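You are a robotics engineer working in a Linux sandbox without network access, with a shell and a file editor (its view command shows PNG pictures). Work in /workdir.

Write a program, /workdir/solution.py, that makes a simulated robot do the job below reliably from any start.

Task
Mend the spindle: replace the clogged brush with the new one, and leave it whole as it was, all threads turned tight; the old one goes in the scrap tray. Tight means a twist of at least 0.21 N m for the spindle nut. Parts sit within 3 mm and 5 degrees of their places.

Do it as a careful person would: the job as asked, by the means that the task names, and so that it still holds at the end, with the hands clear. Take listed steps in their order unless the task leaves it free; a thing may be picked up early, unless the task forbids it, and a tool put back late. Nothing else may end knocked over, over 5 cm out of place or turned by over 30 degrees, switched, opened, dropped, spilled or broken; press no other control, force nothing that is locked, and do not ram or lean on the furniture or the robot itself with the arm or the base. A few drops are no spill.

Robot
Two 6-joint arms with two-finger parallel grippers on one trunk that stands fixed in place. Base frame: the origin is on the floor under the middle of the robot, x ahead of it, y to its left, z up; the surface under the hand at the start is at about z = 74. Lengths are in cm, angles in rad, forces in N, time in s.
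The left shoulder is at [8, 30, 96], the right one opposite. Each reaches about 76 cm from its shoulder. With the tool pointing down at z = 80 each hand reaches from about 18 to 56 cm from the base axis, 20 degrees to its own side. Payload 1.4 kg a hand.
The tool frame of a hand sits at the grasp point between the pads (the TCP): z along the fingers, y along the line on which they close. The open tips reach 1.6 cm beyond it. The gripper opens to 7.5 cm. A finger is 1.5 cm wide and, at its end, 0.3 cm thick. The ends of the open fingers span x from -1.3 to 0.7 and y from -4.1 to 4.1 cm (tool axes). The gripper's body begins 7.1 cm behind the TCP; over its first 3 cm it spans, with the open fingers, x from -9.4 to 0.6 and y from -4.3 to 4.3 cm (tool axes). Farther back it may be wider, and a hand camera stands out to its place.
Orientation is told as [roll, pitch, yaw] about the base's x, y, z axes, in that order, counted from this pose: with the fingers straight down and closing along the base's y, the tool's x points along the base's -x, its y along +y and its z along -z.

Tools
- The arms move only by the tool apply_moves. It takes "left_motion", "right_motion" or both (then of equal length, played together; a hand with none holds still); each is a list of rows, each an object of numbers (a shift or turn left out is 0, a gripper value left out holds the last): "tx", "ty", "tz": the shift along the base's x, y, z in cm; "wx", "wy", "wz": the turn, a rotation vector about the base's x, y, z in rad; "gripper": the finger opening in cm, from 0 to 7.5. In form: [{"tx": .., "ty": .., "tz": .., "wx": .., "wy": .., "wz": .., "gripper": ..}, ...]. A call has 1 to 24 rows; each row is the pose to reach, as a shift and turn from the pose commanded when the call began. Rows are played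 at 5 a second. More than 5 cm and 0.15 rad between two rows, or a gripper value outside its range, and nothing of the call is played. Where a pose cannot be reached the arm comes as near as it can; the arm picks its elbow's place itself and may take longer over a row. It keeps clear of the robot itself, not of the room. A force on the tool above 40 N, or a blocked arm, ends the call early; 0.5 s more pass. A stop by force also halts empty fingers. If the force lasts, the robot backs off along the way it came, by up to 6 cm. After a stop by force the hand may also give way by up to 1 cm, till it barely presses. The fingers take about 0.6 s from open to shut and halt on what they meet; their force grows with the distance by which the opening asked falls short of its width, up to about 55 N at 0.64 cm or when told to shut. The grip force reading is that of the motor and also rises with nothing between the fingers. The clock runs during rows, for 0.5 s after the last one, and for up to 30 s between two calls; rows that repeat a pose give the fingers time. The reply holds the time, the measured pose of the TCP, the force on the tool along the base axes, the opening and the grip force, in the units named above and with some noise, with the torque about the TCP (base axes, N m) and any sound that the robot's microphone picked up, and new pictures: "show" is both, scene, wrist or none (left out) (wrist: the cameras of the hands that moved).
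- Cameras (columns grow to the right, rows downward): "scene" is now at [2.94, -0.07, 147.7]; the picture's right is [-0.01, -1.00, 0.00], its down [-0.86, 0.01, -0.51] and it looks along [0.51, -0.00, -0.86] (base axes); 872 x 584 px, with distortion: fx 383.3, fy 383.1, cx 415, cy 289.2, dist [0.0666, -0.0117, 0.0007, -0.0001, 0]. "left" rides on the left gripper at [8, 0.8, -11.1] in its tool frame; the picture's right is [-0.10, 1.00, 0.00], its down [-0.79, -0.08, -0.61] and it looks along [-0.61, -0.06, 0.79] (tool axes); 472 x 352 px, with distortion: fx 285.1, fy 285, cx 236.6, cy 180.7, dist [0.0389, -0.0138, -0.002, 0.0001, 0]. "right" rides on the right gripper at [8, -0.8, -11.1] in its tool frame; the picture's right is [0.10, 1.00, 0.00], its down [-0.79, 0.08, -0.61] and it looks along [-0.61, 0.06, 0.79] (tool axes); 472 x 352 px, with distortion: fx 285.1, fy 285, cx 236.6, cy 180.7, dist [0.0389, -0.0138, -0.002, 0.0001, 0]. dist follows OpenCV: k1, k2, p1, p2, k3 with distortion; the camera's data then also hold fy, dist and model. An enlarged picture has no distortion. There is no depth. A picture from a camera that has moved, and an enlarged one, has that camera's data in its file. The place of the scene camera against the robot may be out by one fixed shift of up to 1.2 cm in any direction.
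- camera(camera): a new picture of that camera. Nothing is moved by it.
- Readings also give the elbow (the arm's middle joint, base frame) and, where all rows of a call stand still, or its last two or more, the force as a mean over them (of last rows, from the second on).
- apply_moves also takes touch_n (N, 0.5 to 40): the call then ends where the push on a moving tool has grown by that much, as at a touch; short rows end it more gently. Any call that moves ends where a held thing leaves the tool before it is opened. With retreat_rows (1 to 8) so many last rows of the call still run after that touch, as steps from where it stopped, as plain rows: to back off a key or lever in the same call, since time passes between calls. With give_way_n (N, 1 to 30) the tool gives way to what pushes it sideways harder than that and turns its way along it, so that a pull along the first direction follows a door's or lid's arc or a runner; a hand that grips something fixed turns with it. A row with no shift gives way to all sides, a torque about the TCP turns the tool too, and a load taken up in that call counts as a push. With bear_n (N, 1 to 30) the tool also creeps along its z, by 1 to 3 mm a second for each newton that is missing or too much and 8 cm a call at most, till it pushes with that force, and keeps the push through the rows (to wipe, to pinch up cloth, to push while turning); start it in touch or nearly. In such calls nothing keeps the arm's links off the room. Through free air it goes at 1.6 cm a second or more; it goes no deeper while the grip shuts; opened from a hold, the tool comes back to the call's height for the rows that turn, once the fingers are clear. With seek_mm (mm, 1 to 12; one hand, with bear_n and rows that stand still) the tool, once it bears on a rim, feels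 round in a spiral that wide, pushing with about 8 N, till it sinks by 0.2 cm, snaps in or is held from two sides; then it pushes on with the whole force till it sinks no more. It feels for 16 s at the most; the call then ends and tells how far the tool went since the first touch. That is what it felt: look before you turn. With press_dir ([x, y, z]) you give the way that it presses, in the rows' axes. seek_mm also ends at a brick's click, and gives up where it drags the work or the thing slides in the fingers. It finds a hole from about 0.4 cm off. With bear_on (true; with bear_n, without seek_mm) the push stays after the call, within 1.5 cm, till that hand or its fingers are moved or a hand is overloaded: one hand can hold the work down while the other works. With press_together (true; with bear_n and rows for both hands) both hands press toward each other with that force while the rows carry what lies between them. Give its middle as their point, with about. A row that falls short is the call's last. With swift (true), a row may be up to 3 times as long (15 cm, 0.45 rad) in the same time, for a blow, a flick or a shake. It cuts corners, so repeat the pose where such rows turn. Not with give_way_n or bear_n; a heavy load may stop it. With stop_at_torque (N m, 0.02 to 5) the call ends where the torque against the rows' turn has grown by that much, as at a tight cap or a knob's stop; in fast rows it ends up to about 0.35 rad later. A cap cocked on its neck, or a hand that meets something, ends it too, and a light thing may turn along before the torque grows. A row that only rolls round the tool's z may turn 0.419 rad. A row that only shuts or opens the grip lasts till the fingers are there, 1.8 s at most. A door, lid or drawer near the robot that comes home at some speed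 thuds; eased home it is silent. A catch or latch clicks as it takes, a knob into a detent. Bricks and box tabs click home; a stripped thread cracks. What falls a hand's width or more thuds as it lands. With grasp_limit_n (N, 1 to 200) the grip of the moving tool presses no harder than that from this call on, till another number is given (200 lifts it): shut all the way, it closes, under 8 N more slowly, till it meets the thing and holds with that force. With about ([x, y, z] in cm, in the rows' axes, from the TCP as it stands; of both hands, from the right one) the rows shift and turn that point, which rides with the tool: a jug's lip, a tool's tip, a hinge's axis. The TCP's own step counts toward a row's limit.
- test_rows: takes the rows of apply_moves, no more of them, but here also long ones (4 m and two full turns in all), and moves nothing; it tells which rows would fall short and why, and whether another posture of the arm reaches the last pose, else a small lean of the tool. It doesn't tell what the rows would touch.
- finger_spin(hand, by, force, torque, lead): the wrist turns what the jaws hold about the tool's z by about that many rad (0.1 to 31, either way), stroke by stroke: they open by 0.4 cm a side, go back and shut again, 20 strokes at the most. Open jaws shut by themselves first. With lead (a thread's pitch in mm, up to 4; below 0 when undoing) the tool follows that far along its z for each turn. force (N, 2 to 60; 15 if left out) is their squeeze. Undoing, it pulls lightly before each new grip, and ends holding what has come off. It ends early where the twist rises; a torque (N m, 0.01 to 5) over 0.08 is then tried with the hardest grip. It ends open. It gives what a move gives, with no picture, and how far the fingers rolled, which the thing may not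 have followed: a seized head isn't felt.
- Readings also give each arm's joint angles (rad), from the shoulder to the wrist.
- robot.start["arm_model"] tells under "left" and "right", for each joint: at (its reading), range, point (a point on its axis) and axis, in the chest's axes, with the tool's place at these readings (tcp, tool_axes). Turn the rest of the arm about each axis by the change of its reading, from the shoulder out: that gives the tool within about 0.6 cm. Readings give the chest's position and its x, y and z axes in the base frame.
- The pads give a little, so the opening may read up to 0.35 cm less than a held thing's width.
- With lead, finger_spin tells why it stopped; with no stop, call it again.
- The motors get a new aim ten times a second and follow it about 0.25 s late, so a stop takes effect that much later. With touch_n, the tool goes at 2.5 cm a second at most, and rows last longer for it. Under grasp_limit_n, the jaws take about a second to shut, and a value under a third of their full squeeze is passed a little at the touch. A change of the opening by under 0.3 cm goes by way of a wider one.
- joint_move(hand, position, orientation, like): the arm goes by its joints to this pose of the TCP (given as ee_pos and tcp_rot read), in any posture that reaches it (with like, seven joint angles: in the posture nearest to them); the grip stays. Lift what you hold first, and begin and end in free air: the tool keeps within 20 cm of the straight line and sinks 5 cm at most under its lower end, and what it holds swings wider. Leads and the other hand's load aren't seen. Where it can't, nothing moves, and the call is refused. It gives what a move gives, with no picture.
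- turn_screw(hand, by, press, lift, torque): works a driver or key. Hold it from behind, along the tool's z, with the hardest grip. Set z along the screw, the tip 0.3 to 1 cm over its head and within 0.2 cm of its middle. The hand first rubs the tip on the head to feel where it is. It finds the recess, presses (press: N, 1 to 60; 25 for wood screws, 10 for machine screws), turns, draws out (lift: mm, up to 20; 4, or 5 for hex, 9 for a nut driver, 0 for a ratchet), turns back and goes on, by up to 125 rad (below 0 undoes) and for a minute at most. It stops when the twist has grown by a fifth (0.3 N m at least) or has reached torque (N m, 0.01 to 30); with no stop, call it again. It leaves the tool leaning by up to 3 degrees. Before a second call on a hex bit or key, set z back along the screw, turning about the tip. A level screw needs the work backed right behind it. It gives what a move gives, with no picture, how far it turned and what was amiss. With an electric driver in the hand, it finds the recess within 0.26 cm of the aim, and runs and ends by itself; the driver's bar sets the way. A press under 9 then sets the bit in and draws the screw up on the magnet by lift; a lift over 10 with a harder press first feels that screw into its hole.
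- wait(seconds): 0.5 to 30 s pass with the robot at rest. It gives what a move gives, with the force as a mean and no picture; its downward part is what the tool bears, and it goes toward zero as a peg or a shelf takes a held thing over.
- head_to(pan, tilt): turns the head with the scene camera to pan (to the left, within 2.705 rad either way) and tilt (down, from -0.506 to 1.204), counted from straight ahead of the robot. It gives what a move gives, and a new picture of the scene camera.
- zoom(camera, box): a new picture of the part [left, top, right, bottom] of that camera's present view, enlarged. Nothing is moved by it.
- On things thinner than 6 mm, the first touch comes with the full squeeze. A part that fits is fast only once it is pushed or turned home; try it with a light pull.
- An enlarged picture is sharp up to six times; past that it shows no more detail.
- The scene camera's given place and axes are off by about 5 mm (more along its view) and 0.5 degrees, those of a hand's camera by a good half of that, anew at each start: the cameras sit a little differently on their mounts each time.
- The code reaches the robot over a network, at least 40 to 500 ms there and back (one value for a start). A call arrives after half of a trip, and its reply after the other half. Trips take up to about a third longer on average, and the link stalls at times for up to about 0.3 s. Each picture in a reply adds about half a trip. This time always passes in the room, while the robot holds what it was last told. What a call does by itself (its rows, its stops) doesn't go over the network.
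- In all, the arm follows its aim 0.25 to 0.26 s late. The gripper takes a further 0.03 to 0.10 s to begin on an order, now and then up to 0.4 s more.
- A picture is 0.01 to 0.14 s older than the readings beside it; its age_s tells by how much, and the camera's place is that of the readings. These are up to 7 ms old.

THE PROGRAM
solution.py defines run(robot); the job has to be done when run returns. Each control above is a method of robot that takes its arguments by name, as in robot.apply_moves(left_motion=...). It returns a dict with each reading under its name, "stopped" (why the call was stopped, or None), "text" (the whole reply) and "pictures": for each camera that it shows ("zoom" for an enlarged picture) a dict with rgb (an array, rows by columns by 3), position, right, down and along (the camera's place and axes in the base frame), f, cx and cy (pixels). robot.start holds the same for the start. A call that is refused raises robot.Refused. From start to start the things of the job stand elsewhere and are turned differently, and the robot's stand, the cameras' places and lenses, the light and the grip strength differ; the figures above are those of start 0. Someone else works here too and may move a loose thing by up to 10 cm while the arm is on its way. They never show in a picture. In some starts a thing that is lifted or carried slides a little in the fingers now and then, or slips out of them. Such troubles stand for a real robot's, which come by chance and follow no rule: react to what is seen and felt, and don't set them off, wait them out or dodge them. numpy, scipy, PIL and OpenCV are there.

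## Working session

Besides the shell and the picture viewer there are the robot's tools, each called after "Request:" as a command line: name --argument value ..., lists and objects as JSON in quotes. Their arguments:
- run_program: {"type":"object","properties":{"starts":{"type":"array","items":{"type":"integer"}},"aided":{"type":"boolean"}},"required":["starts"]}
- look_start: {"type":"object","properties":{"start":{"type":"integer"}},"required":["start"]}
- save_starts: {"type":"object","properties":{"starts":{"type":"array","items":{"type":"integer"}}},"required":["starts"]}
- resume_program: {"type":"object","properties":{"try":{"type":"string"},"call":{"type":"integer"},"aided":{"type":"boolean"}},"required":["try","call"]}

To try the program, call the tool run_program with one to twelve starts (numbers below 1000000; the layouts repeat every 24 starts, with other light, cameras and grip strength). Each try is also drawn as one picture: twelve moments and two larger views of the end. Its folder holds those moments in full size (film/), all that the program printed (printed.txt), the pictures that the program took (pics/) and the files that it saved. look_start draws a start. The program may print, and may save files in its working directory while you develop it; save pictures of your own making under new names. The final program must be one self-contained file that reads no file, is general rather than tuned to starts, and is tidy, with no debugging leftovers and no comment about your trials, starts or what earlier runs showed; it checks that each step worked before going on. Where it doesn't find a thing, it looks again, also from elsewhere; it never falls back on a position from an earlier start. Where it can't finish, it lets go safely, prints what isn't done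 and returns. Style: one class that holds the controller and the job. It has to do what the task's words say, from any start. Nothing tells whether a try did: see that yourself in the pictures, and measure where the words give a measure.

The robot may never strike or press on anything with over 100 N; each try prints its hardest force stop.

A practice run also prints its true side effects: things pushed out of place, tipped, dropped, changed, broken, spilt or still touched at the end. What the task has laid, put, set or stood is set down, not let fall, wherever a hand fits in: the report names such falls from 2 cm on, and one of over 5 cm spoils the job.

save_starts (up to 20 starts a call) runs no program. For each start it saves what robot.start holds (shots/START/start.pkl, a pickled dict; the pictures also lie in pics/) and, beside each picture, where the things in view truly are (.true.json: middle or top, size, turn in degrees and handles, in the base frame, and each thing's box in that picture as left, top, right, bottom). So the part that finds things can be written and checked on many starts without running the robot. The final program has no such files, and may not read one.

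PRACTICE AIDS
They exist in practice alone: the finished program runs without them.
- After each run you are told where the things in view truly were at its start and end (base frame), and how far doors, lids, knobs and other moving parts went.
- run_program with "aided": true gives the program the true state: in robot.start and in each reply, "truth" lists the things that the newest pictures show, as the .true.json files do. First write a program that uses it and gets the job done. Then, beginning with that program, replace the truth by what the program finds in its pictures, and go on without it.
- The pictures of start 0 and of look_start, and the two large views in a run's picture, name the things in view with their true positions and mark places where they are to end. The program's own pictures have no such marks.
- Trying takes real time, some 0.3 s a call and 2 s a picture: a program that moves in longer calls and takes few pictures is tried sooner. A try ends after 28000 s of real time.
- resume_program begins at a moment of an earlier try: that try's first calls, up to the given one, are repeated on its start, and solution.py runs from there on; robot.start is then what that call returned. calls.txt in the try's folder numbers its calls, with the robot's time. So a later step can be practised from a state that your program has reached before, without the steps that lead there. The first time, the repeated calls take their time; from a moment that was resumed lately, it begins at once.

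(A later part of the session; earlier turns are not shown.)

```bash
cd /workdir && cat src/a_geometry.py src/b_shapes.py src/c_vision.py
```

```text
"""Replace the clogged brush of the deflashing spindle.

The head camera finds the things on the mat.  The hand camera then fits edge models of the
spindle and its parts; these fits correct the arm's readings and tell how a part lies in the
fingers.  Lengths are in cm, angles in rad, poses are 4 x 4 matrices in the base frame.
"""
from types import SimpleNamespace

import cv2
import numpy as np
from scipy.linalg import block_diag
from scipy.ndimage import gaussian_filter1d
from scipy.sparse import coo_matrix
from scipy.sparse.csgraph import dijkstra
from scipy.spatial.transform import Rotation

TABLE = 74.0
UP = np.array([0.0, 0.0, 1.0])
FINGERS_DOWN = np.diag([-1.0, 1.0, -1.0])
DEG = np.pi / 180


# ---------------------------------------------------------------------------- geometry

def rotation(vector):
    vector = np.array(vector, float)
    return Rotation.from_rotvec(vector.reshape(-1, 3)).as_matrix().reshape(vector.shape + (3,))


def rotation_vector(matrix):
    return Rotation.from_matrix(matrix).as_rotvec()


def about(axis, angle):
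    """Rotation matrices about a base axis (0, 1, 2) for one angle or an array of them."""
    angle = np.asarray(angle, float)
    i, j = (axis + 1) % 3, (axis + 2) % 3
    matrix = np.zeros(angle.shape + (3, 3))
    matrix[..., axis, axis] = 1
    matrix[..., i, i] = matrix[..., j, j] = np.cos(angle)
    matrix[..., j, i] = np.sin(angle)
    matrix[..., i, j] = -np.sin(angle)
    return matrix


def pose(position, matrix=np.eye(3)):
    result = np.zeros(np.shape(matrix)[:-2] + (4, 4))
    result[..., :3, :3], result[..., :3, 3], result[..., 3, 3] = matrix, position, 1
    return result


def inverse(frame):
    return np.linalg.inv(frame)


def carry(frame, points):
    """Points given in a frame, told in the frame's parent."""
    return np.asarray(points, float) @ frame[:3, :3].T + frame[:3, 3]


def shifted(frame, shift):
    result = frame.copy()
    result[..., :3, 3] += shift
    return result


def twisted(frame, twist, pivot=None):
    """Frames shifted by twist[:3] and turned by twist[3:] about the pivot, or their own origin."""
    turn, origin = rotation(twist[..., 3:]), frame[..., :3, 3]
    if pivot is not None:
        origin = pivot + turn @ (origin - pivot)
    return pose(origin + twist[..., :3], turn @ frame[..., :3, :3])


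def twist_between(start, end):
    return np.r_[end[:3, 3] - start[:3, 3], rotation_vector(end[:3, :3] @ start[:3, :3].T)]


def spread(shift, turn):
    """Covariance of a twist from its standard deviations along and about the three axes."""
    return np.diag(np.r_[np.ones(3) * shift, np.ones(3) * turn] ** 2)


def wrap(angle):
    return (angle + np.pi) % (2 * np.pi) - np.pi


def lean(frame):
    """Angle of a frame's z axis from the vertical."""
    return float(np.arccos(min(1.0, abs(frame[2, 2]))))


# ---------------------------------------------------------------------------- shapes
# A shape stands on z = 0 around its z axis.  solids (z0, z1, r0, r1) hide what lies behind
# them; rings (z, r, x, y), the outlines of walls (z0, z1, r) and plate edges are tracked.
# A face (z, r0, r1) is a flat ring on top that has to look plain.  A bore hides nothing.

def shape(solids=(), rings=(), walls=(), plate=None, face=None, bore=0.0):
    rings = [tuple(ring) + (0.0, 0.0)[len(ring) - 2:] for ring in rings]
    return SimpleNamespace(solids=list(solids), rings=rings, walls=list(walls), plate=plate, face=face, bore=bore)


def stacked(base, parts):
    """The base shape with the given parts on their seats."""
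    whole = shape(base.solids, base.rings, base.walls, base.plate)
    for part in parts:
        up = part.seat
        whole.solids += [(a + up, b + up, r0, r1) for a, b, r0, r1 in part.shape.solids]
        whole.rings += [(z + up, r, x, y) for z, r, x, y in part.shape.rings]
        whole.walls += [(a + up, b + up, r) for a, b, r in part.shape.walls]
    return whole


SHAFT_TIP = 16.0
BOLTS = [(x, y) for x in (-4.0, 4.0) for y in (-5.0, 5.0)]
SPINDLE = shape(
    solids=[(0, 6.16, 4.0, 4.0), (6.16, 6.76, 4.0, 3.6), (6.76, 7.3, 3.6, 1.4), (7.3, 8.4, 1.4, 1.4),
            (8.4, 9.2, 2.0, 2.0), (9.2, 13.8, 0.6, 0.6), (13.8, SHAFT_TIP, 0.4, 0.38)],
    rings=[(6.16, 4.0), (8.39, 1.995), (9.16, 1.995), (13.79, 0.6), (SHAFT_TIP, 0.28)]
    + [(1.53, r, x, y) for x, y in BOLTS for r in (0.59, 0.22)],
    walls=[(1.5, 6.1, 4.0), (9.4, 13.7, 0.6), (14.3, 15.7, 0.38)],
    plate=(5.11, 6.19, 0.2, 1.04))
NUT_SHAPE = shape([(0, 0.45, 1.15, 1.15), (0.45, 1.6, 1.39, 1.35)], [(1.6, 1.34), (1.6, 0.53), (0.47, 1.39)],
                  [(0.6, 1.45, 1.41)], face=(1.6, 0.75, 1.1))
FLANGE_SHAPE = shape([(0, 1.1, 2.1, 2.08)], [(1.06, 2.09), (1.1, 0.735), (1.0, 0.635), (0.05, 2.09)],
                     [(0.2, 0.9, 2.1)], face=(1.1, 1.0, 1.8), bore=0.76)
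BRUSH_SOLIDS = [(0.3, 3.7, 2.68, 2.68), (0, 4.0, 1.5, 1.48)]
BRUSH_SHAPE = shape(BRUSH_SOLIDS, [(3.955, 1.495), (4.0, 0.735), (3.9, 0.635)], face=(4.0, 0.95, 1.22), bore=0.76)
BRUSH_FROM_AFAR = shape(BRUSH_SOLIDS, [(3.9, 1.5), (3.7, 2.68), (0.3, 2.68), (0.1, 1.5)], [(0.5, 3.5, 2.68)])
TRAY_SHAPE = shape(plate=(6.5, 6.0, 0.1, 3.2))


def outline(body, eye):
    """Points and tangents of a shape's edges as they can be seen from the eye."""
    pieces = []

    def line(start, end):
        start, end = np.array(start, float), np.array(end, float)
        length = np.linalg.norm(end - start)
        count = int(min(16, 2 + 3 * length))
        share = (np.arange(count)[:, None] + 0.5) / count
        pieces.append((start + share * (end - start), np.tile((end - start) / length, (count, 1))))

    for z, radius, x, y in body.rings:
        count = int(np.clip(32 * radius, 10, 64))
        angle = np.arange(count) * 2 * np.pi / count
        cos, sin = np.cos(angle), np.sin(angle)
        pieces.append((np.c_[x + radius * cos, y + radius * sin, 0 * cos + z], np.c_[-sin, cos, 0 * cos]))
    for low, high, radius in body.walls:
        half = np.arccos(min(1.0, radius / np.hypot(eye[0], eye[1])))
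        for angle in np.arctan2(eye[1], eye[0]) + np.array([-half, half]):
            x, y = radius * np.cos(angle), radius * np.sin(angle)
            line((x, y, low), (x, y, high))
    if body.plate:
        x, y, low, high = body.plate
        for side in (-1, 1):
            z = low if side * eye[0] > x else high
            line((side * x, 0.5 - y, z), (side * x, y - 0.5, z))
            z = low if side * eye[1] > y else high
            line((0.5 - x, side * y, z), (x - 0.5, side * y, z))
    points, tangents = (np.vstack(column) for column in zip(*pieces))
    rays = eye - points
    rays /= np.linalg.norm(rays, axis=1)[:, None]
    probes = points[:, None] + rays[:, None] * np.r_[0.02, 0.1:1:0.1, 1:12:0.25][:, None]
    radial, z = np.hypot(probes[..., 0], probes[..., 1]), probes[..., 2]
    hidden = np.zeros(len(points), bool)
    for low, high, r0, r1 in body.solids:
        limit = r0 + (r1 - r0) * (z - low) / (high - low) - 0.03
        hidden |= ((z > low) & (z < high) & (radial < limit)).any(1)
    return points[~hidden], tangents[~hidden]


# ---------------------------------------------------------------------------- pictures

def make_view(picture, frame):
    """An undistorted picture with its camera's pose; pixels marked in `covered` are ignored."""
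    rgb = np.asarray(picture["rgb"], np.uint8)
    tone = cv2.GaussianBlur(16 * np.sqrt(rgb.astype(np.float32)), (0, 0), 0.8)
    grain = float(np.median(np.linalg.norm(tone[:, 1:] - tone[:, :-1], axis=2)))
    return SimpleNamespace(rgb=rgb, tone=tone, faint=max(5.0, 3 * grain), pose=frame, f=picture["f"],
                           centre=np.array([picture["cx"], picture["cy"]]),
                           covered=np.zeros(rgb.shape[:2], np.uint8))


def shrunk(view, scale):
    """The view at a smaller scale, where fine texture blurs away."""
    rgb, covered = (cv2.resize(image, None, fx=scale, fy=scale, interpolation=cv2.INTER_AREA)
                    for image in (view.rgb, 255 * view.covered))
    cx, cy = (view.centre + 0.5) * scale - 0.5
    small = make_view(dict(rgb=rgb, f=view.f * scale, cx=cx, cy=cy), view.pose)
    small.covered[covered > 0] = 1
    return small


def camera_pose(picture):
    left, _, right = np.linalg.svd(np.array([picture["right"], picture["down"], picture["along"]]).T)
    return pose(picture["position"], left @ right)


def project(view, points):
    local = (np.asarray(points, float) - view.pose[:3, 3]) @ view.pose[:3, :3]
    return view.centre + view.f * local[..., :2] / np.maximum(local[..., 2:], 0.5)


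def sample(image, pixels):
    pixels = np.asarray(pixels, np.float32)
    return cv2.remap(image, pixels[..., 0], pixels[..., 1], cv2.INTER_LINEAR)


def in_sight(view, pixels):
    height, width = view.covered.shape
    inside = ((pixels > 3) & (pixels < [width - 4, height - 4])).all(-1)
    index = np.where(inside[..., None], pixels, 0).astype(int)
    return inside & (view.covered[index[..., 1], index[..., 0]] == 0)


def cover(view, points):
    """Ignore the part of a view that the hull of these points takes up."""
    hull = cv2.convexHull(np.clip(project(view, points), -5000, 5000).astype(np.int32))
    cv2.fillConvexPoly(view.covered, hull, 1)


def cylinder(frame, radius, low, high):
    """Points around both ends of a cylinder on a frame's z axis."""
    rim = about(2, np.arange(16) * np.pi / 8) @ [radius, 0, 0]
    return carry(frame, np.vstack([rim + [0, 0, low], rim + [0, 0, high]]))


def without(view, *hulls):
    """A copy of a view in which these hulls of points are ignored too."""
    view = SimpleNamespace(**{**vars(view), "covered": view.covered.copy()})
    for points in hulls:
        cover(view, points)
    return view


def edge_geometry(view, edges, frame, pivot):
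    """Pixels and normals of the visible model edges, and how a twist of the model moves them."""
    points, tangents = edges(carry(inverse(frame), view.pose[:3, 3]))
    points, tangents = carry(frame, points), tangents @ frame[:3, :3].T
    pixels = project(view, points)
    along = project(view, points + 0.01 * tangents) - pixels
    normals = along[:, ::-1] * [1, -1] / (np.linalg.norm(along, axis=1)[:, None] + 1e-9)
    motions = [np.tile(axis, (len(points), 1)) for axis in np.eye(3)]
    motions += [np.cross(axis, points - pivot) for axis in np.eye(3)]
    slopes = np.stack([(project(view, points + 1e-3 * m) - pixels) / 1e-3 for m in motions], axis=2)
    keep = in_sight(view, pixels)
    return pixels[keep], normals[keep], slopes[keep]


def nearest_edges(view, pixels, normals, width):
    """Offset along each normal to the likeliest edge in the picture, and its weight (0 to 1)."""
    steps = np.arange(-int(3 * width) - 3, int(3 * width) + 3.1, 0.5)
    across = pixels[:, None] + normals[:, None] * steps[:, None]
    sideways = (normals[:, ::-1] * [1, -1])[:, None]
    profile = sum(sample(view.tone, across + k * sideways) for k in (-1.5, 0, 1.5)) / 3
    slope = np.linalg.norm(profile[:, 2:] - profile[:, :-2], axis=2)
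    before, here, after = slope[:, :-2], slope[:, 1:-1], slope[:, 2:]
    peak = (here >= before) & (here > after)
    offset = steps[2:-2] + peak * 0.25 * (before - after) / np.minimum(before - 2 * here + after, -1e-6)
    weight = peak * here ** 2 / (here ** 2 + view.faint ** 2) * np.exp(-0.5 * (offset / width) ** 2)
    best = np.arange(len(pixels)), weight.argmax(1)
    return offset[best], weight[best]


def edge_maps(view):
    """For eight directions: how clearly an edge runs across that direction at each pixel."""
    smooth = cv2.GaussianBlur(view.tone, (0, 0), 0.8)
    dx, dy = (cv2.Sobel(smooth, -1, a, 1 - a) / 8 for a in (1, 0))
    xx, yy, xy = (dx * dx).sum(2), (dy * dy).sum(2), (dx * dy).sum(2)
    scale = (view.covered == 0) / (xx + yy + view.faint ** 2)
    cos, sin = (cv2.GaussianBlur((m * scale).astype(np.float32), (0, 0), 1.5) for m in (xx - yy, 2 * xy))
    return np.stack([cos * np.cos(k * np.pi / 4) + sin * np.sin(k * np.pi / 4) for k in range(8)])


def first_guesses(view, edges, frame, doubt, pivot):
    """Twists within the doubt (a covariance) that lay the model's edges roughly on the picture's."""
    pixels, normals, slopes = edge_geometry(view, edges, frame, pivot)
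    if len(pixels) < 12:
        return []
    common = slopes.mean(0)
    twists = np.random.default_rng(0).normal(size=(80, 6)) @ np.linalg.cholesky(doubt).T
    twists[0] = 0
    warps = np.einsum("nij,kj->kni", slopes - common, twists)
    count = int(np.clip(6 * (warps ** 2).sum(2).mean(), 8, 80))
    reach = int(np.clip(3 * np.sqrt(np.linalg.eigvalsh(common @ doubt @ common.T)[-1]), 4, 110))
    pad = reach + 60
    maps = np.pad(edge_maps(view), ((0, 0), (pad, pad), (pad, pad)))
    bins = np.round(np.arctan2(normals[:, 1], normals[:, 0]) * 8 / np.pi).astype(int) % 8
    found = []
    for twist, warp in zip(twists[:count], warps):
        corners = np.round(pixels + np.clip(warp, -55, 55)).astype(int) + pad - reach
        score = sum(maps[b, v:v + 2 * reach + 1, u:u + 2 * reach + 1] for b, (u, v) in zip(bins, corners))
        v, u = np.unravel_index(score.argmax(), score.shape)
        shift = np.linalg.pinv(common[:, :3]) @ (np.array([u, v]) - reach - common @ twist)
        found.append((score.max(), twist + np.r_[shift, 0, 0, 0]))
    return [twist for _, twist in sorted(found, key=lambda item: -item[0])[:3]]


def plainness(view, face, frame):
    """Share of a flat ring on top of a shape in which the picture shows no edge."""
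    if face is None:
        return 1.0
    z, inner, outer = face
    pixels = project(view, np.vstack([cylinder(frame, radius, z, z) for radius in (inner, outer)]))
    pixels = pixels[in_sight(view, pixels)]
    around = sample(view.tone, pixels[:, None] + [(1.5, 0), (0, 1.5), (-1.5, 0), (0, -1.5)]) if len(pixels) else None
    return 0.0 if around is None else float((np.linalg.norm(np.ptp(around, axis=1), axis=1) < 1.6 * view.faint).mean())


def fit(view, edges, frame, prior, pivot, face=None):
    """Fit a model to a view.  edges(eye) gives its visible edges, frame its expected pose and
    prior the covariance of that pose as a twist about the pivot.  The result's support is the
    share of the model's edges that the picture confirms."""
    firmness = np.linalg.inv(prior)
    best = SimpleNamespace(pose=frame, twist=np.zeros(6), cov=prior, support=0.0, merit=-np.inf)
    for narrowing in (1.0, 0.25, 0.06):
        start = best
        for guess in first_guesses(view, edges, start.pose, narrowing * prior, pivot + start.twist[:3]):
            twist = start.twist + guess
            for width in (2.5, 2.0, 1.5, 1.2, 1.0, 1.0, 1.0):
                pixels, normals, slopes = edge_geometry(view, edges, twisted(frame, twist, pivot),
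                                                        pivot + twist[:3])
                if len(pixels) < 12:
                    break
                offset, weight = nearest_edges(view, pixels, normals, width)
                rows = np.einsum("ni,nij->nj", normals, slopes)
                cov = np.linalg.inv(rows.T @ (rows * weight[:, None]) + firmness)
                twist = twist + cov @ (rows.T @ (weight * offset) - firmness @ twist)
            else:
                found = twisted(frame, twist, pivot)
                support = weight.mean() * min(1.0, plainness(view, face, found) / 0.7)
                merit = support - 0.002 * twist @ firmness @ twist
                if merit > best.merit:
                    best = SimpleNamespace(pose=found, twist=twist, cov=cov, support=support, merit=merit)
    return best


def fit_shape(view, body, frame, prior, pivot):
    return fit(view, lambda eye: outline(body, eye), frame, prior, pivot, body.face)
```

```bash
cd /workdir && cat src/d_arm.py src/e_survey.py
```

```text
# ---------------------------------------------------------------------------- arm and hand

UPPER_ARM, FOREARM, WRIST_LINK, SHOULDER_OUT = 26.4, 25.2, 7.4, 2.0
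WRIST_POINT = np.array([-4.42, 0.0, -16.62])
FINGERTIP = np.array([-0.05, 0.0, 1.6])
WIDE_OPEN = 7.5


def posture(base, tools):
    """The arm's posture for tool poses: joint angles, points on the joints' axes, those axes,
    and the slack (rad) to the nearest joint limit, which is below 0 out of reach."""
    turn = tools[..., :3, :3]
    wrist = turn @ WRIST_POINT + tools[..., :3, 3]
    swing = np.arctan2(wrist[..., 1] - base[1], wrist[..., 0] - base[0])
    plane = about(2, swing)
    rest = np.swapaxes(plane, -1, -2) @ turn @ FINGERS_DOWN
    tilt = -np.arctan2(rest[..., 0, 2], rest[..., 2, 2])
    side = -np.arcsin(np.clip(rest[..., 1, 2], -1, 1))
    roll = np.arctan2(rest[..., 1, 0], rest[..., 1, 1])
    link = plane @ about(1, -tilt)
    shoulder = base + SHOULDER_OUT * plane[..., 0]
    knuckle = wrist + WRIST_LINK * link[..., 2]
    out, up = ((knuckle - shoulder) * plane[..., 0]).sum(-1), knuckle[..., 2] - base[2]
    span = np.hypot(out, up)
    bend = np.arccos(np.clip((span ** 2 - UPPER_ARM ** 2 - FOREARM ** 2) / (2 * UPPER_ARM * FOREARM), -1, 1))
    lift = np.arctan2(out, up) - np.arctan2(FOREARM * np.sin(bend), UPPER_ARM + FOREARM * np.cos(bend))
    flex = 2.9 - tilt - lift - bend
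    elbow = shoulder + UPPER_ARM * (plane @ about(1, lift))[..., 2]
    slack = np.min([bend - 0.3, 2.6 - bend, 1.47 - abs(flex), 1.4 - abs(side), 1.98 - abs(roll),
                    1.4 - abs(lift), (out - 12) / 20], axis=0)
    return SimpleNamespace(
        angles=np.stack([swing, lift, bend, flex, side, roll], -1), slack=slack,
        points=np.stack([base + 0 * wrist, shoulder, elbow, knuckle, wrist, wrist], -2),
        axes=np.stack([plane[..., 2]] + 3 * [plane[..., 1]] + [link[..., 0], turn[..., 2]], -2))


def finger_edges(opening):
    """Points and tangents (tool frame) of the fingers' outline as the hand camera sees it."""
    strokes = [((-2.73, 0, -1.5), (-0.64, 0, 1.3), 12), ((-0.25, 0, 1.44), (0.35, 0, 1.44), 4),
               ((0.6, 0.35, 1.3), (0.6, 0.62, -0.2), 8), ((0.6, 0.7, -0.9), (0.6, 1.56, -3.0), 12),
               ((0.5, 0.03, 1.67), (0.5, 0.11, 1.67), 2)]
    points, tangents = [], []
    for side in (-1, 1):
        for start, end, count in strokes:
            start, end = (np.array([start, end]) + [0, opening / 2, 0]) * [1, side, 1]
            points.append(start + (np.arange(count)[:, None] + 0.5) / count * (end - start))
            tangents.append(np.tile((end - start) / np.linalg.norm(end - start), (count, 1)))
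    return np.vstack(points), np.vstack(tangents)


def hand_blocks(opening):
    """Corners (tool frame) of convex blocks that hold the fingers and the gripper's body."""
    levels = [(1.75, -0.5, 0.4), (-0.9, -2.5, 0.85), (-5.2, -5.9, 2.9), (-7.0, -7.2, 2.9)]
    sections = [[(x, opening / 2 + y, z) for x in (back, 0.7) for y in (-0.1, thick)]
                for z, back, thick in levels]
    blocks = [np.array(a + b) * [1, side, 1] for side in (-1, 1) for a, b in zip(sections, sections[1:])]
    return blocks + [np.array([(x, y, z) for x in (-9.4, 0.9) for y in (-6, 6) for z in (-6.8, -8.0)])]


def hand_balls(opening):
    """Balls (x, y, z, radius in the tool frame) that fill out the hand with its camera."""
    finger = [(x, opening / 2 + y, z, radius) for xs, y, z, radius in (
        ((-0.3, 0.35), 0.15, 1.35, 0.3), ((-1.2, 0.2), 0.3, 0.0, 0.4), ((-2.3, -1.0, 0.1), 0.5, -1.5, 0.55),
        ((-3.3, -1.7, -0.2), 0.8, -3.2, 0.9), ((-4.6, -2.6, -0.7), 1.2, -5.3, 1.4)) for x in xs]
    body = [(x, y, -8.6, 1.7) for x in (-7.9, -5.5, -3.2, -0.9) for y in (-4.5, -1.5, 1.5, 4.5)]
    rest = [(-4.4, 0, -13.5, 5.0), (-4.4, 0, -19.0, 5.0), (8, 0, -11.4, 2.4), (4, 0, -12.5, 1.8)]
    return np.vstack([finger, np.array(finger) * [1, -1, 1, 1], body, rest])


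def hand_over(point, heading, tilt):
    """Tool poses with the fingertips at a point, headed that way and tilted ahead from the vertical."""
    turn = about(2, heading) @ about(1, -tilt) @ FINGERS_DOWN
    return pose(point - turn @ FINGERTIP, turn)


def straight(start, end, shares):
    """Poses at these shares of the straight way between two poses."""
    return twisted(start, np.outer(shares, twist_between(start, end)))


def eased(length):
    """Shares of a way that is so many rows long at full speed, starting and ending gently."""
    count = 1
    while True:
        steps = np.minimum(1, np.minimum(np.arange(1, count + 1), np.arange(count, 0, -1)) / 2.5)
        if steps.sum() >= length:
            return np.cumsum(steps) / steps.sum()
        count += 1


def cheapest_way(points, cost, start, goal):
    """Indices of the cheapest way between two nodes of a 3-d grid, or None.  cost is by the cm."""
    nodes = np.arange(cost.size).reshape(cost.shape)
    padded = np.pad(nodes, 1, constant_values=-1)
    points, flat, links = points.reshape(-1, 3), cost.ravel(), []
    for i, j, k in np.ndindex(2, 3, 3):
        onward = padded[i + 1:, j:, k:][:cost.shape[0], :cost.shape[1], :cost.shape[2]]
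        a, b = nodes[onward >= 0], onward[onward >= 0]
        links.append((a, b, (0.3 + np.linalg.norm(points[a] - points[b], axis=1)) * (flat[a] + flat[b])))
    a, b, weight = map(np.concatenate, zip(*links))
    open_ = np.isfinite(weight)
    graph = coo_matrix((weight[open_], (a[open_], b[open_])), shape=(cost.size,) * 2)
    _, before = dijkstra(graph, indices=nodes[start], return_predecessors=True)
    way = [nodes[goal]]
    while way[-1] != nodes[start]:
        if before[way[-1]] < 0:
            return None
        way.append(before[way[-1]])
    return np.array(np.unravel_index(way[::-1], cost.shape)).T


# The true tool pose differs from its reading by a twist, taken as a Gaussian process.  Its sources
# are offsets of the six joints, a shift of the base, and a shift and turn of the hand; each has a
# lasting share and one that changes with the posture.
LASTING = np.r_[[0.7 * DEG] * 3, [2.8 * DEG] * 3, [1.0] * 3, [0.1] * 3, [0.3 * DEG] * 3] ** 2
BY_POSTURE = np.r_[[0.05 * DEG] * 6, [0.1] * 3, [0.0] * 3, [0.15 * DEG] * 3] ** 2


def error_sources(arm, readings):
    """For tool readings: how each source of error twists the tool, and the joint angles."""
    joints = posture(arm.base, readings)
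    effect = np.zeros(readings.shape[:-2] + (6, 15))
    lever = readings[..., None, :3, 3] - joints.points
    effect[..., :3, :6] = np.swapaxes(np.cross(joints.axes, lever), -1, -2)
    effect[..., 3:, :6] = np.swapaxes(joints.axes, -1, -2)
    effect[..., :3, 6:9] = np.eye(3)
    effect[..., :3, 9:12] = effect[..., 3:, 12:] = readings[..., :3, :3]
    return SimpleNamespace(effect=effect, angles=joints.angles)


def error_covariance(here, known):
    """Covariance (... x 6 x 6n) of the error at some readings with that at n others."""
    apart = ((here.angles[..., None, :] - known.angles) ** 2).sum(-1)
    variance = LASTING + BY_POSTURE * np.exp(-apart / 2)[..., None]
    sources = (variance[..., None, :] * known.effect).reshape(apart.shape[:-1] + (-1, 15))
    return here.effect @ np.swapaxes(sources, -1, -2)


def expected_error(arm, readings):
    if not arm.sightings:
        return np.zeros(readings.shape[:-2] + (6,))
    return error_covariance(error_sources(arm, readings), arm.known) @ arm.weights


def error_doubt(arm, reading):
    """Covariance of the error that is left at one reading."""
    here = error_sources(arm, reading)
    doubt = here.effect * (LASTING + BY_POSTURE) @ here.effect.T
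    if arm.sightings:
        link = error_covariance(here, arm.known)
        doubt = doubt - link @ arm.gain @ link.T
    return (doubt + doubt.T) / 2


def add_sighting(arm, reading, firmness, evidence):
    """Take in a measured error twist, given as its information matrix and vector."""
    arm.sightings.append((reading, firmness, evidence))
    readings, matrices, vectors = zip(*arm.sightings)
    arm.known, firm = error_sources(arm, np.array(readings)), block_diag(*matrices)
    joint = error_covariance(arm.known, arm.known).reshape(firm.shape)
    solved = np.linalg.inv(np.eye(len(firm)) + firm @ joint)
    arm.gain, arm.weights = solved @ firm, solved @ np.concatenate(vectors)


def true_pose(arm, readings):
    return twisted(readings, expected_error(arm, readings))


def reading_for(arm, tools):
    readings = tools
    for _ in range(3):
        readings = twisted(tools, -expected_error(arm, readings))
    return readings


# ---------------------------------------------------------------------------- the table from above

CELL = 0.25
STAND_EDGE, STAND_TOP = 16.5, 88.5
LEAFLET_LEAN = 26 * DEG
MAP_Y, MAP_X = np.meshgrid(np.arange(-48, 48, CELL), np.arange(18, 72, CELL))


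def table_map(view):
    """A view laid flat on the table, as masks of the colours that matter (judged against the mat)."""
    pixels = project(view, np.dstack([MAP_X, MAP_Y, 0 * MAP_X + TABLE]))
    seen = in_sight(view, pixels)
    tone = np.log(cv2.GaussianBlur(sample(view.rgb, pixels), (0, 0), 0.8) + 8.0)
    middle = seen & (abs(MAP_X - 36) < 14) & (abs(MAP_Y) < 26)
    mat = np.median(tone[middle], axis=0)
    tone -= np.median(tone[middle & (np.ptp(tone - mat, axis=2) < 0.12)], axis=0)
    red, blue, bright = tone[..., 0] - tone[..., 1], tone[..., 2] - tone[..., 1], tone[..., 1]
    masks = dict(
        mat=(abs(red) < 0.05) & (abs(blue) < 0.08) & (abs(bright) < 0.4),
        white=(abs(red - 0.08) < 0.1) & (abs(blue + 0.08) < 0.15) & (bright > 0.25),
        green=(red > -0.1) & (red < 0.045) & (blue < -0.15) & (blue > -0.6),
        yellow=(red > 0.12) & (red < 0.6) & (blue < -0.6),
        red=(red > 0.4) & (blue > -0.6),
        blue=(red < -0.2) & (blue > 0.18))
    return SimpleNamespace(eye=view.pose[:3, 3], tone=tone, seen=seen,
                           **{name: mask & seen for name, mask in masks.items()})


def patches(mask, least):
    """The cells (x, y) of each patch of a mask that is at least so many square cm, largest first."""
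    closed = cv2.morphologyEx(mask.astype(np.uint8), cv2.MORPH_CLOSE, np.ones((5, 5)))
    count, labels, stats, _ = cv2.connectedComponentsWithStats(cv2.morphologyEx(closed, cv2.MORPH_OPEN, np.ones((3, 3))))
    order = sorted(range(1, count), key=lambda k: -stats[k, 4])
    return [np.c_[MAP_X[labels == k], MAP_Y[labels == k]] for k in order if stats[k, 4] * CELL ** 2 >= least]


def footing(flat, spot, height):
    """Where a thing stands whose point at this height shows at that spot of the map."""
    eye = flat.eye
    return np.r_[eye[:2] + (spot - eye[:2]) * (1 - height / (eye[2] - TABLE)), TABLE]


def find_leaflet(flat):
    """The leaflet's lower edge as a frame (x pointing behind it) and the half width it may take up."""
    edge = np.roll(flat.mat, 3, 0) & ~np.roll(flat.white, 1, 0) & flat.white & (MAP_X > 36)
    cells = np.c_[MAP_X[edge], MAP_Y[edge]]
    best = np.zeros((0, 2)), 0.0
    for yaw in np.arange(-30, 30.1, 1) * DEG:
        local = cells @ about(2, yaw)[:2, :2]
        for depth in np.unique(np.round(local[:, 0] * 2) / 2):
            near = local[abs(local[:, 0] - depth) < 0.4]
            if len(near) > len(best[0]):
                best = near, yaw
    line, yaw = best
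    if len(line) * CELL < 12:
        return None
    low, high = np.percentile(line[:, 1], [3, 97])
    middle = about(2, yaw) @ [line[:, 0].mean(), (low + high) / 2, TABLE]
    return SimpleNamespace(pose=pose(middle, about(2, yaw)), half=max(21.0, 42.0 - (high - low) / 2))


def behind(leaflet, eye):
    """Mask of the map's cells that the leaflet, with its drawings of the parts, may cover."""
    if leaflet is None:
        return np.zeros(MAP_X.shape, bool)
    local = carry(inverse(leaflet.pose), np.dstack([MAP_X, MAP_Y, 0 * MAP_X + TABLE]))
    eye = carry(inverse(leaflet.pose), eye)
    crossing = local[..., 1] + (eye[1] - local[..., 1]) * local[..., 0] / np.maximum(local[..., 0] - eye[0], 1)
    return (local[..., 0] > -0.3) & (abs(crossing) < leaflet.half + 2)
```

```bash
cd /workdir && cat src/f_control.py src/g_seeing.py
```

```text
# ---------------------------------------------------------------------------- the job

PITCH, THREAD_LENGTH = 0.125, 0.75
TIGHT_ENOUGH, TIGHTEN_TO = 0.33, 0.45
FULL_GRIP = 200
TRAY_FLOOR = 0.4


class Setback(Exception):
    """A step did not work as planned; the job looks around and carries on from what it sees."""


def part(name, body, width, height, seat, hold_at, place="spindle"):
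    """A part that the fingertips hold hold_at above its underside; its seat is on the spindle."""
    return SimpleNamespace(name=name, shape=body, width=width, height=height, seat=seat, hold_at=hold_at,
                           opening=min(WIDE_OPEN, width + 2.6), place=place, pose=None)


class SpindleJob:
    def __init__(self, robot):
        self.robot = robot
        self.readings = dict(robot.start)
        self.arms = [self.describe_arm(name) for name in ("left", "right")]
        self.nut = part("spindle nut", NUT_SHAPE, 2.75, 1.6, 14.3, 0.4)
        self.flange = part("clamp flange", FLANGE_SHAPE, 4.1, 1.1, 13.2, 0.2)
        self.old = part("clogged brush", BRUSH_SHAPE, 5.43, 4.0, 9.2, 1.2)
        self.new = part("new brush", BRUSH_SHAPE, 5.43, 4.0, 9.2, 1.2, place="table")
        self.parts = [self.nut, self.flange, self.old, self.new]
        self.spindle = self.tray = self.leaflet = self.flat = self.head = None
        self.tight = False

    # ------------------------------------------------------------------------ moving

    def describe_arm(self, name):
        points = np.array(self.readings["arm_model"][name]["point"]) + self.readings["chest position"]
        arm = SimpleNamespace(name=name, base=np.r_[points[0, :2], points[1, 2]], sightings=[],
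                              held=None, grip=None, mount_known=False, lens=self.readings["pictures"][name])
        arm.aim = self.reading(arm)
        arm.mount = arm.given_mount = inverse(arm.aim) @ camera_pose(arm.lens)
        return arm

    def call(self, control, **arguments):
        reply = getattr(self.robot, control)(**arguments)
        self.readings.update(reply)
        return reply

    def reading(self, arm):
        roll, pitch, yaw = self.readings[arm.name + "_tcp_rot"]
        turn = about(2, yaw) @ about(1, pitch) @ about(0, roll) @ FINGERS_DOWN
        return pose(self.readings[arm.name + "_ee_pos"], turn)

    def tool(self, arm):
        return true_pose(arm, self.reading(arm))

    def width(self, arm):
        return self.readings[arm.name + "_grip_width"]

    def twist_felt(self, arm):
        """The torque about the vertical that the hand feels, positive when it is held back tightening."""
        return self.readings[arm.name + "_wrist_torque"][2]

    def play(self, arm, readings, opening=None, **options):
        """Move from the arm's last aim through these readings, one a row.  Tells why it stopped, if it did."""
        size = int(np.ceil(len(readings) / np.ceil(len(readings) / 24)))
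        for first in range(0, len(readings), size):
            batch = readings[first:first + size]
            rows = [dict(zip(("tx", "ty", "tz", "wx", "wy", "wz"), map(float, twist_between(arm.aim, row))))
                    for row in batch]
            if opening is not None:
                rows[0]["gripper"] = float(opening)
            stopped = self.call("apply_moves", **{arm.name + "_motion": rows}, **options)["stopped"]
            arm.aim = self.reading(arm) if stopped else batch[-1]
            if stopped:
                return stopped
        return None

    def glide(self, arm, *tools, pace=3.0, rest=0, **options):
        """Move straight from pose to pose at pace cm a row, then stand still for some rows."""
        rows = [arm.aim]
        for tool in tools:
            goal = reading_for(arm, tool)
            twist = twist_between(rows[-1], goal)
            length = max(np.linalg.norm(twist[:3]) / pace, np.linalg.norm(twist[3:]) / 0.14)
            rows += list(straight(rows[-1], goal, eased(length)))
        return self.play(arm, rows[1:] + rows[-1:] * rest, **options)

    def nudge(self, arm, shift, pace=0.5, rest=2, **options):
        """Shift the arm's aim, keeping whatever load it has."""
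        shares = eased(np.linalg.norm(shift) / pace)
        rows = [shifted(arm.aim, share * np.asarray(shift)) for share in shares]
        return self.play(arm, rows + rows[-1:] * rest, **options)

    def open_hand(self, arm, opening):
        self.play(arm, [arm.aim] * 2, opening)
        arm.held = None

    def shut_hand(self, arm, thing, force):
        self.play(arm, [arm.aim] * 3, 0, grasp_limit_n=force)
        if not self.feels(arm, thing):
            raise Setback(f"the fingers did not shut on the {thing.name}")

    def feels(self, arm, thing):
        return -0.45 < self.width(arm) - thing.width < 0.3

    def gaps(self, tools, balls, taking=None):
        """Least distance of balls that ride on the tool from each thing in the room."""
        points = balls[:, :3] @ np.swapaxes(tools[..., :3, :3], -1, -2) + tools[..., None, :3, 3]
        height = points[..., 2] - TABLE

        def post(frame, radius, top):
            return np.maximum(np.linalg.norm(points[..., :2] - frame[:2, 3], axis=-1) - radius, height - top)

        def box(frame, body):
            return (abs(carry(inverse(frame), points)[..., :2]) - body.plate[:2]).max(-1)

        others = [each for each in self.parts if each is not taking]
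        column = [(4.0, 6.8), (2.0, 9.2), (0.6, SHAFT_TIP)]
        column += [(each.width / 2, each.seat + each.height) for each in others if each.place == "spindle"]
        gaps = [np.maximum(points[..., 0] - STAND_EDGE, points[..., 2] - STAND_TOP),
                np.maximum(box(self.spindle, SPINDLE), height - 1.6),
                np.min([post(self.spindle, *level) for level in column], axis=0)]
        gaps += [post(each.pose, each.width / 2, each.pose[2, 3] - TABLE + each.height)
                 for each in others if each.place in ("table", "tray") and each.pose is not None]
        if self.tray is not None:
            gaps.append(np.maximum(abs(box(self.tray, TRAY_SHAPE) + 0.15) - 0.15, height - 3.2))
        if self.leaflet is not None:
            local = carry(inverse(self.leaflet.pose), points)
            face = height * np.sin(LEAFLET_LEAN) - (local[..., 0] + 0.7) * np.cos(LEAFLET_LEAN)
            gaps.append(np.max([face, height - 27, abs(local[..., 1]) - self.leaflet.half], axis=0))
        return np.stack([(gap - balls[:, 3]).min(-1) for gap in gaps], axis=-1)

    def headroom(self, tools, balls):
        """Least height of balls that ride on the tool above the table."""
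        return (tools[..., 2, :3] @ balls[:, :3].T - balls[:, 3]).min(-1) + tools[..., 2, 3] - TABLE

    def slack(self, arm, tools):
        return posture(arm.base, reading_for(arm, tools)).slack

    def riders(self, arm, opening):
        """Balls that fill out the hand and the underside of what it holds."""
        balls = hand_balls(max(self.width(arm), opening or 0))
        if arm.held is None:
            return balls
        rim = cylinder(arm.grip, arm.held.width / 2 - 0.5, 0.5, arm.held.height - 0.5)[::2]
        ends = carry(arm.grip, [[0, 0, 0.5], [0, 0, arm.held.height - 0.5]])
        return np.vstack([balls, np.c_[np.vstack([rim, ends]), np.full(len(rim) + 2, 0.5)]])

    def travel(self, arm, goal, opening=None, rest=0):
        """Go to a pose by a clear way within reach.  A held part is kept low over the table."""
        start, balls = true_pose(arm, arm.aim), self.riders(arm, opening)
        twist = twist_between(start, goal)

        def tools_at(ways):
            """Poses for rows of: the share of the way across, the height, a pull toward the shoulder."""
            tools = straight(start, goal, ways[:, 0])
            back = (arm.base - tools[:, :3, 3]) * [1, 1, 0]
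            tools = shifted(tools, back * (ways[:, 2] / np.linalg.norm(back, axis=1))[:, None])
            tools[:, 2, 3] = ways[:, 1]
            return tools

        shares = np.linspace(0, 1, 2 + int(max(np.linalg.norm(twist[:2]) / 1.6, np.linalg.norm(twist[3:]) / 0.12)))
        heights = np.unique(np.r_[TABLE + np.arange(3, 28, 1.5), start[2, 3], goal[2, 3]])
        grid = np.stack(np.meshgrid(shares, heights, np.arange(0, 12.1, 2), indexing="ij"), axis=-1)
        first, last = (0, heights.searchsorted(start[2, 3]), 0), (-1, heights.searchsorted(goal[2, 3]), 0)
        tools = tools_at(grid.reshape(-1, 3)).reshape(grid.shape[:3] + (4, 4))
        gaps, slack = self.gaps(tools, balls), self.slack(arm, tools)
        above = self.headroom(tools, balls)
        cost = 1 + 3 * (np.maximum(0, 1.8 - gaps) ** 2).sum(-1) + 40 * np.maximum(0, 0.08 - slack)
        cost += abs(above - 3.5) / 3 if arm.held else np.maximum(0, 7 - above) / 2
        cost[(gaps < np.minimum(0.5, np.minimum(gaps[first], gaps[last]) - 0.1)).any(-1)
             | (slack < min(0.0, slack[first], slack[last])) | (above < min(1.5, above[first], above[last]))] = np.inf
        way = cheapest_way(tools[..., :3, 3], cost, first, last)
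        if way is None:
            raise Setback("there is no clear way for the hand")
        way = grid[tuple(way.T)]
        way[1:-1] = gaussian_filter1d(way, 0.7, axis=0, mode="nearest")[1:-1]
        tools = tools_at(way)
        steps = np.array([twist_between(a, b) for a, b in zip(tools, tools[1:])])
        rows = np.maximum(np.linalg.norm(steps[:, :3], axis=1) / (2.0 if arm.held else 3.2),
                          np.linalg.norm(steps[:, 3:], axis=1) / 0.12)
        reached = np.r_[0, np.cumsum(rows + 1e-6)]
        wanted = eased(reached[-1]) * reached[-1]
        rows = list(reading_for(arm, tools_at(np.array([np.interp(wanted, reached, each) for each in way.T]).T)))
        stopped = self.play(arm, rows + rows[-1:] * rest, opening)
        if stopped:
            raise Setback(f"the hand was stopped on its way ({stopped})")
        lag = twist_between(arm.aim, self.reading(arm))
        if rest:
            arm.aim = twisted(arm.aim, lag * (1.0 if np.linalg.norm(lag[:3]) > 1.5 else 0.2))

    def park(self, arm):
        heading = np.sign(arm.base[1]) * 30 * DEG
        goal = hand_over(arm.base + about(2, heading) @ [23, 0, 0], heading, 10 * DEG)
        if np.linalg.norm(self.tool(arm)[:3, 3] - goal[:3, 3]) < 4:
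            return
        if self.spindle is None:
            self.glide(arm, goal, pace=4.0)
        else:
            self.travel(arm, goal)

    # ------------------------------------------------------------------------ seeing

    def enlarge(self, camera, lens, frame, point, width):
        """An undistorted picture that shows about so many cm around a point."""
        size = np.array(np.shape(lens["rgb"])[1::-1])
        local = carry(inverse(frame), point)
        half = size / size[0] * np.clip(lens["f"] * width / local[2], size[0] / 6, size[0]) / 2
        middle = np.clip([lens["cx"], lens["cy"]] + lens["f"] * local[:2] / local[2], half, size - half)
        box = [int(round(value)) for value in np.r_[middle - half, middle + half]]
        return self.call("zoom", camera=camera, box=box)["pictures"]["zoom"]

    def head_view(self, point, width):
        picture = self.enlarge("scene", self.head, camera_pose(self.head), point, width)
        return make_view(picture, camera_pose(picture))

    def hand_view(self, arm, point, width, mask=True):
        """The hand camera's view of a point, with the tool's pose at that moment."""
        picture = self.enlarge(arm.name, arm.lens, self.tool(arm) @ arm.mount, point, width)
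        reading = camera_pose(picture) @ inverse(arm.given_mount)
        tool = true_pose(arm, reading)
        view = make_view(picture, tool @ arm.mount)
        view.tool, view.reading = tool, reading
        for block in hand_blocks(self.width(arm)) if mask else ():
            cover(view, carry(tool, block))
        return view

    def learn_mount(self, arm):
        """Find where the camera truly sits on the hand from how it sees the open fingers."""
        if arm.mount_known:
            return
        view = self.hand_view(arm, self.tool(arm)[:3, 3], 16, mask=False)
        edges = finger_edges(self.width(arm))
        found = fit(view, lambda eye: edges, view.tool, spread(0.3, 0.25 * DEG), view.tool[:3, 3])
        if found.support > 0.65:
            arm.mount, arm.mount_known = inverse(found.pose) @ view.pose, True

    def shaft_point(self, height):
        return carry(self.spindle, [0, 0, height])

    def spindle_shape(self, but=None):
        return stacked(SPINDLE, [each for each in self.parts if each.place == "spindle" and each is not but])

    def sight_spindle(self, arm, view, but=None):
        """Correct the arm's readings by where its camera sees the spindle.  Gives the fit, if any."""
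        error, prior = expected_error(arm, view.reading), error_doubt(arm, view.reading) + spread(0.1, 0.4 * DEG)
        found = fit_shape(view, self.spindle_shape(but), self.spindle, prior, view.tool[:3, 3])
        if found.support < 0.5:
            return None
        firmness = np.linalg.inv(found.cov) - np.linalg.inv(prior)
        measured = twist_between(view.reading, self.spindle @ inverse(found.pose) @ view.tool)
        evidence = np.linalg.inv(found.cov) @ (measured - error) + firmness @ error
        soften = np.linalg.inv(np.eye(6) + firmness @ spread(0.03, 0.08 * DEG))
        add_sighting(arm, view.reading, soften @ firmness, soften @ evidence)
        found.now = true_pose(arm, view.reading) @ inverse(view.tool) @ found.pose
        return found

    def heading_to(self, arm, point):
        return float(np.arctan2(point[1] - arm.base[1], point[0] - arm.base[0]))

    def ready(self, arm):
        """Have the other arm out of the way, and this one's errors known from looks at the spindle."""
        for other in self.arms:
            if other is not arm:
                self.park(other)
        looks = [(0, 22, 9, 21), (-55, 16, 6, 19), (55, 16, 6, 19), (0, 35, 12, 14), (-30, 30, 10, 18), (30, 30, 10, 18)]
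        ahead = self.heading_to(arm, self.spindle[:3, 3])
        for aside, tilt, back, height in looks:
            if len(arm.sightings) >= 3:
                return
            heading = ahead + aside * DEG
            goal = hand_over(self.shaft_point(height) - about(2, heading) @ [back, 0, 0], heading, tilt * DEG)
            while self.slack(arm, goal) < 0.05 and np.linalg.norm(goal[:2, 3] - arm.base[:2]) > 30:
                goal = shifted(goal, about(2, ahead) @ [-1, 0, 0])
            if self.slack(arm, goal) > 0 and self.gaps(goal, hand_balls(WIDE_OPEN)).min() > 2:
                self.travel(arm, goal, WIDE_OPEN, rest=2)
                self.learn_mount(arm)
                if arm.mount_known:
                    self.sight_spindle(arm, self.hand_view(arm, self.shaft_point(9), 40))
        if len(arm.sightings) < 2:
            raise Setback(f"the {arm.name} hand's camera did not find the spindle")

    def find_loose(self, arm, thing):
        """Find a standing part under the open hand."""
        view = self.hand_view(arm, carry(thing.pose, [0, 0, thing.height / 2]), thing.width + 7)
        found = fit_shape(view, thing.shape, thing.pose, spread([0.6, 0.6, 0.12], 0.5 * DEG), thing.pose[:3, 3])
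        if found.support < 0.55:
            raise Setback(f"the {thing.name} is not where it was")
        thing.pose = pose(found.pose[:3, 3])

    def find_tray(self, arm):
        view = self.hand_view(arm, self.tray[:3, 3], 28)
        view = without(view, cylinder(view.tool @ arm.grip, arm.held.width / 2 + 0.3, 0, arm.held.height))
        prior = spread([0.7, 0.7, 0.15], [0.3 * DEG, 0.3 * DEG, 3 * DEG])
        found = max((fit_shape(view, TRAY_SHAPE, self.tray @ pose([0, 0, 0], about(2, turn)), prior, self.tray[:3, 3])
                     for turn in (0, np.pi / 2)), key=lambda each: each.support)
        if found.support < 0.5:
            raise Setback("the scrap tray is not where it was")
        self.tray = pose(found.pose[:3, 3], about(2, np.arctan2(found.pose[1, 0], found.pose[0, 0])))

    def inspect_grip(self, arm):
        """See how the held part lies between the fingers."""
        thing = arm.held
        if not self.feels(arm, thing):
            raise Setback(f"the {thing.name} has left the fingers")
        view = self.hand_view(arm, carry(self.tool(arm) @ arm.grip, [0, 0, thing.height / 2]), thing.width + 5)
        axes = block_diag(view.tool[:3, :3], view.tool[:3, :3])
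        prior = axes @ spread([0.35, 0.06, 0.35], [1 * DEG, 5 * DEG, 1 * DEG]) @ axes.T
        found = fit_shape(view, thing.shape, view.tool @ arm.grip, prior, carry(view.tool, FINGERTIP))
        if found.support < 0.45:
            raise Setback(f"the {thing.name} does not lie in the fingers as it should")
        arm.grip = inverse(view.tool) @ found.pose

    def height_over_seat(self, arm, thing, expected=0.0):
        """Look at the spindle and tell how high a part on its shaft is above its seat."""
        view = self.hand_view(arm, self.shaft_point(thing.seat - 1), 17)
        frame = shifted(self.spindle, UP * (thing.seat + expected))
        rest = without(view, cylinder(frame, thing.width / 2 + 0.2, -0.3, thing.height + 0.4))
        seen = self.sight_spindle(arm, rest, but=thing)
        if seen is None:
            raise Setback("the hand's camera did not find the spindle")
        frame = seen.pose @ pose([0, 0, thing.seat + expected])
        found = fit_shape(view, thing.shape, frame, spread([0.02, 0.02, 0.35], 0.7 * DEG), frame[:3, 3])
        if found.support < 0.45:
            raise Setback(f"the {thing.name} is not seen on the shaft")
        return expected + found.twist[2]

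    def survey(self):
        """With both arms out of the way, find the spindle, the tray and the new brush."""
        for arm in self.arms:
            self.park(arm)
        self.head = self.call("head_to", pan=0.0, tilt=1.05)["pictures"]["scene"]
        self.flat = flat = table_map(self.head_view([40, 0, TABLE], 105))
        self.leaflet = find_leaflet(flat)
        free = ~behind(self.leaflet, flat.eye)
        for cells in sorted(patches(flat.green & free, 50), key=lambda cells: abs(cells[:, 1].mean())):
            if self.spindle is not None:
                break
            middle, _, angle = cv2.minAreaRect(cells.astype(np.float32))
            guess = pose(footing(flat, np.array(middle), 0.8), about(2, ((angle + 45) % 90 - 45) * DEG))
            view = self.head_view(carry(guess, [0, 0, 7]), 36)
            found = fit_shape(view, self.spindle_shape(), guess, spread([0.6, 0.6, 0.01], [1e-4, 1e-4, 3 * DEG]), guess[:3, 3])
            if found.support > 0.5:
                self.spindle = found.pose
        for cells in patches(flat.yellow & free, 60)[:1]:
            middle, _, angle = cv2.minAreaRect(cells.astype(np.float32))
            self.tray = pose(footing(flat, np.array(middle), 1.8), about(2, angle * DEG))
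        if self.new.place == "table":
            for cells in patches(flat.red & free, 8)[:1]:
                self.new.pose = pose(footing(flat, cells.mean(0), 2.0))
```

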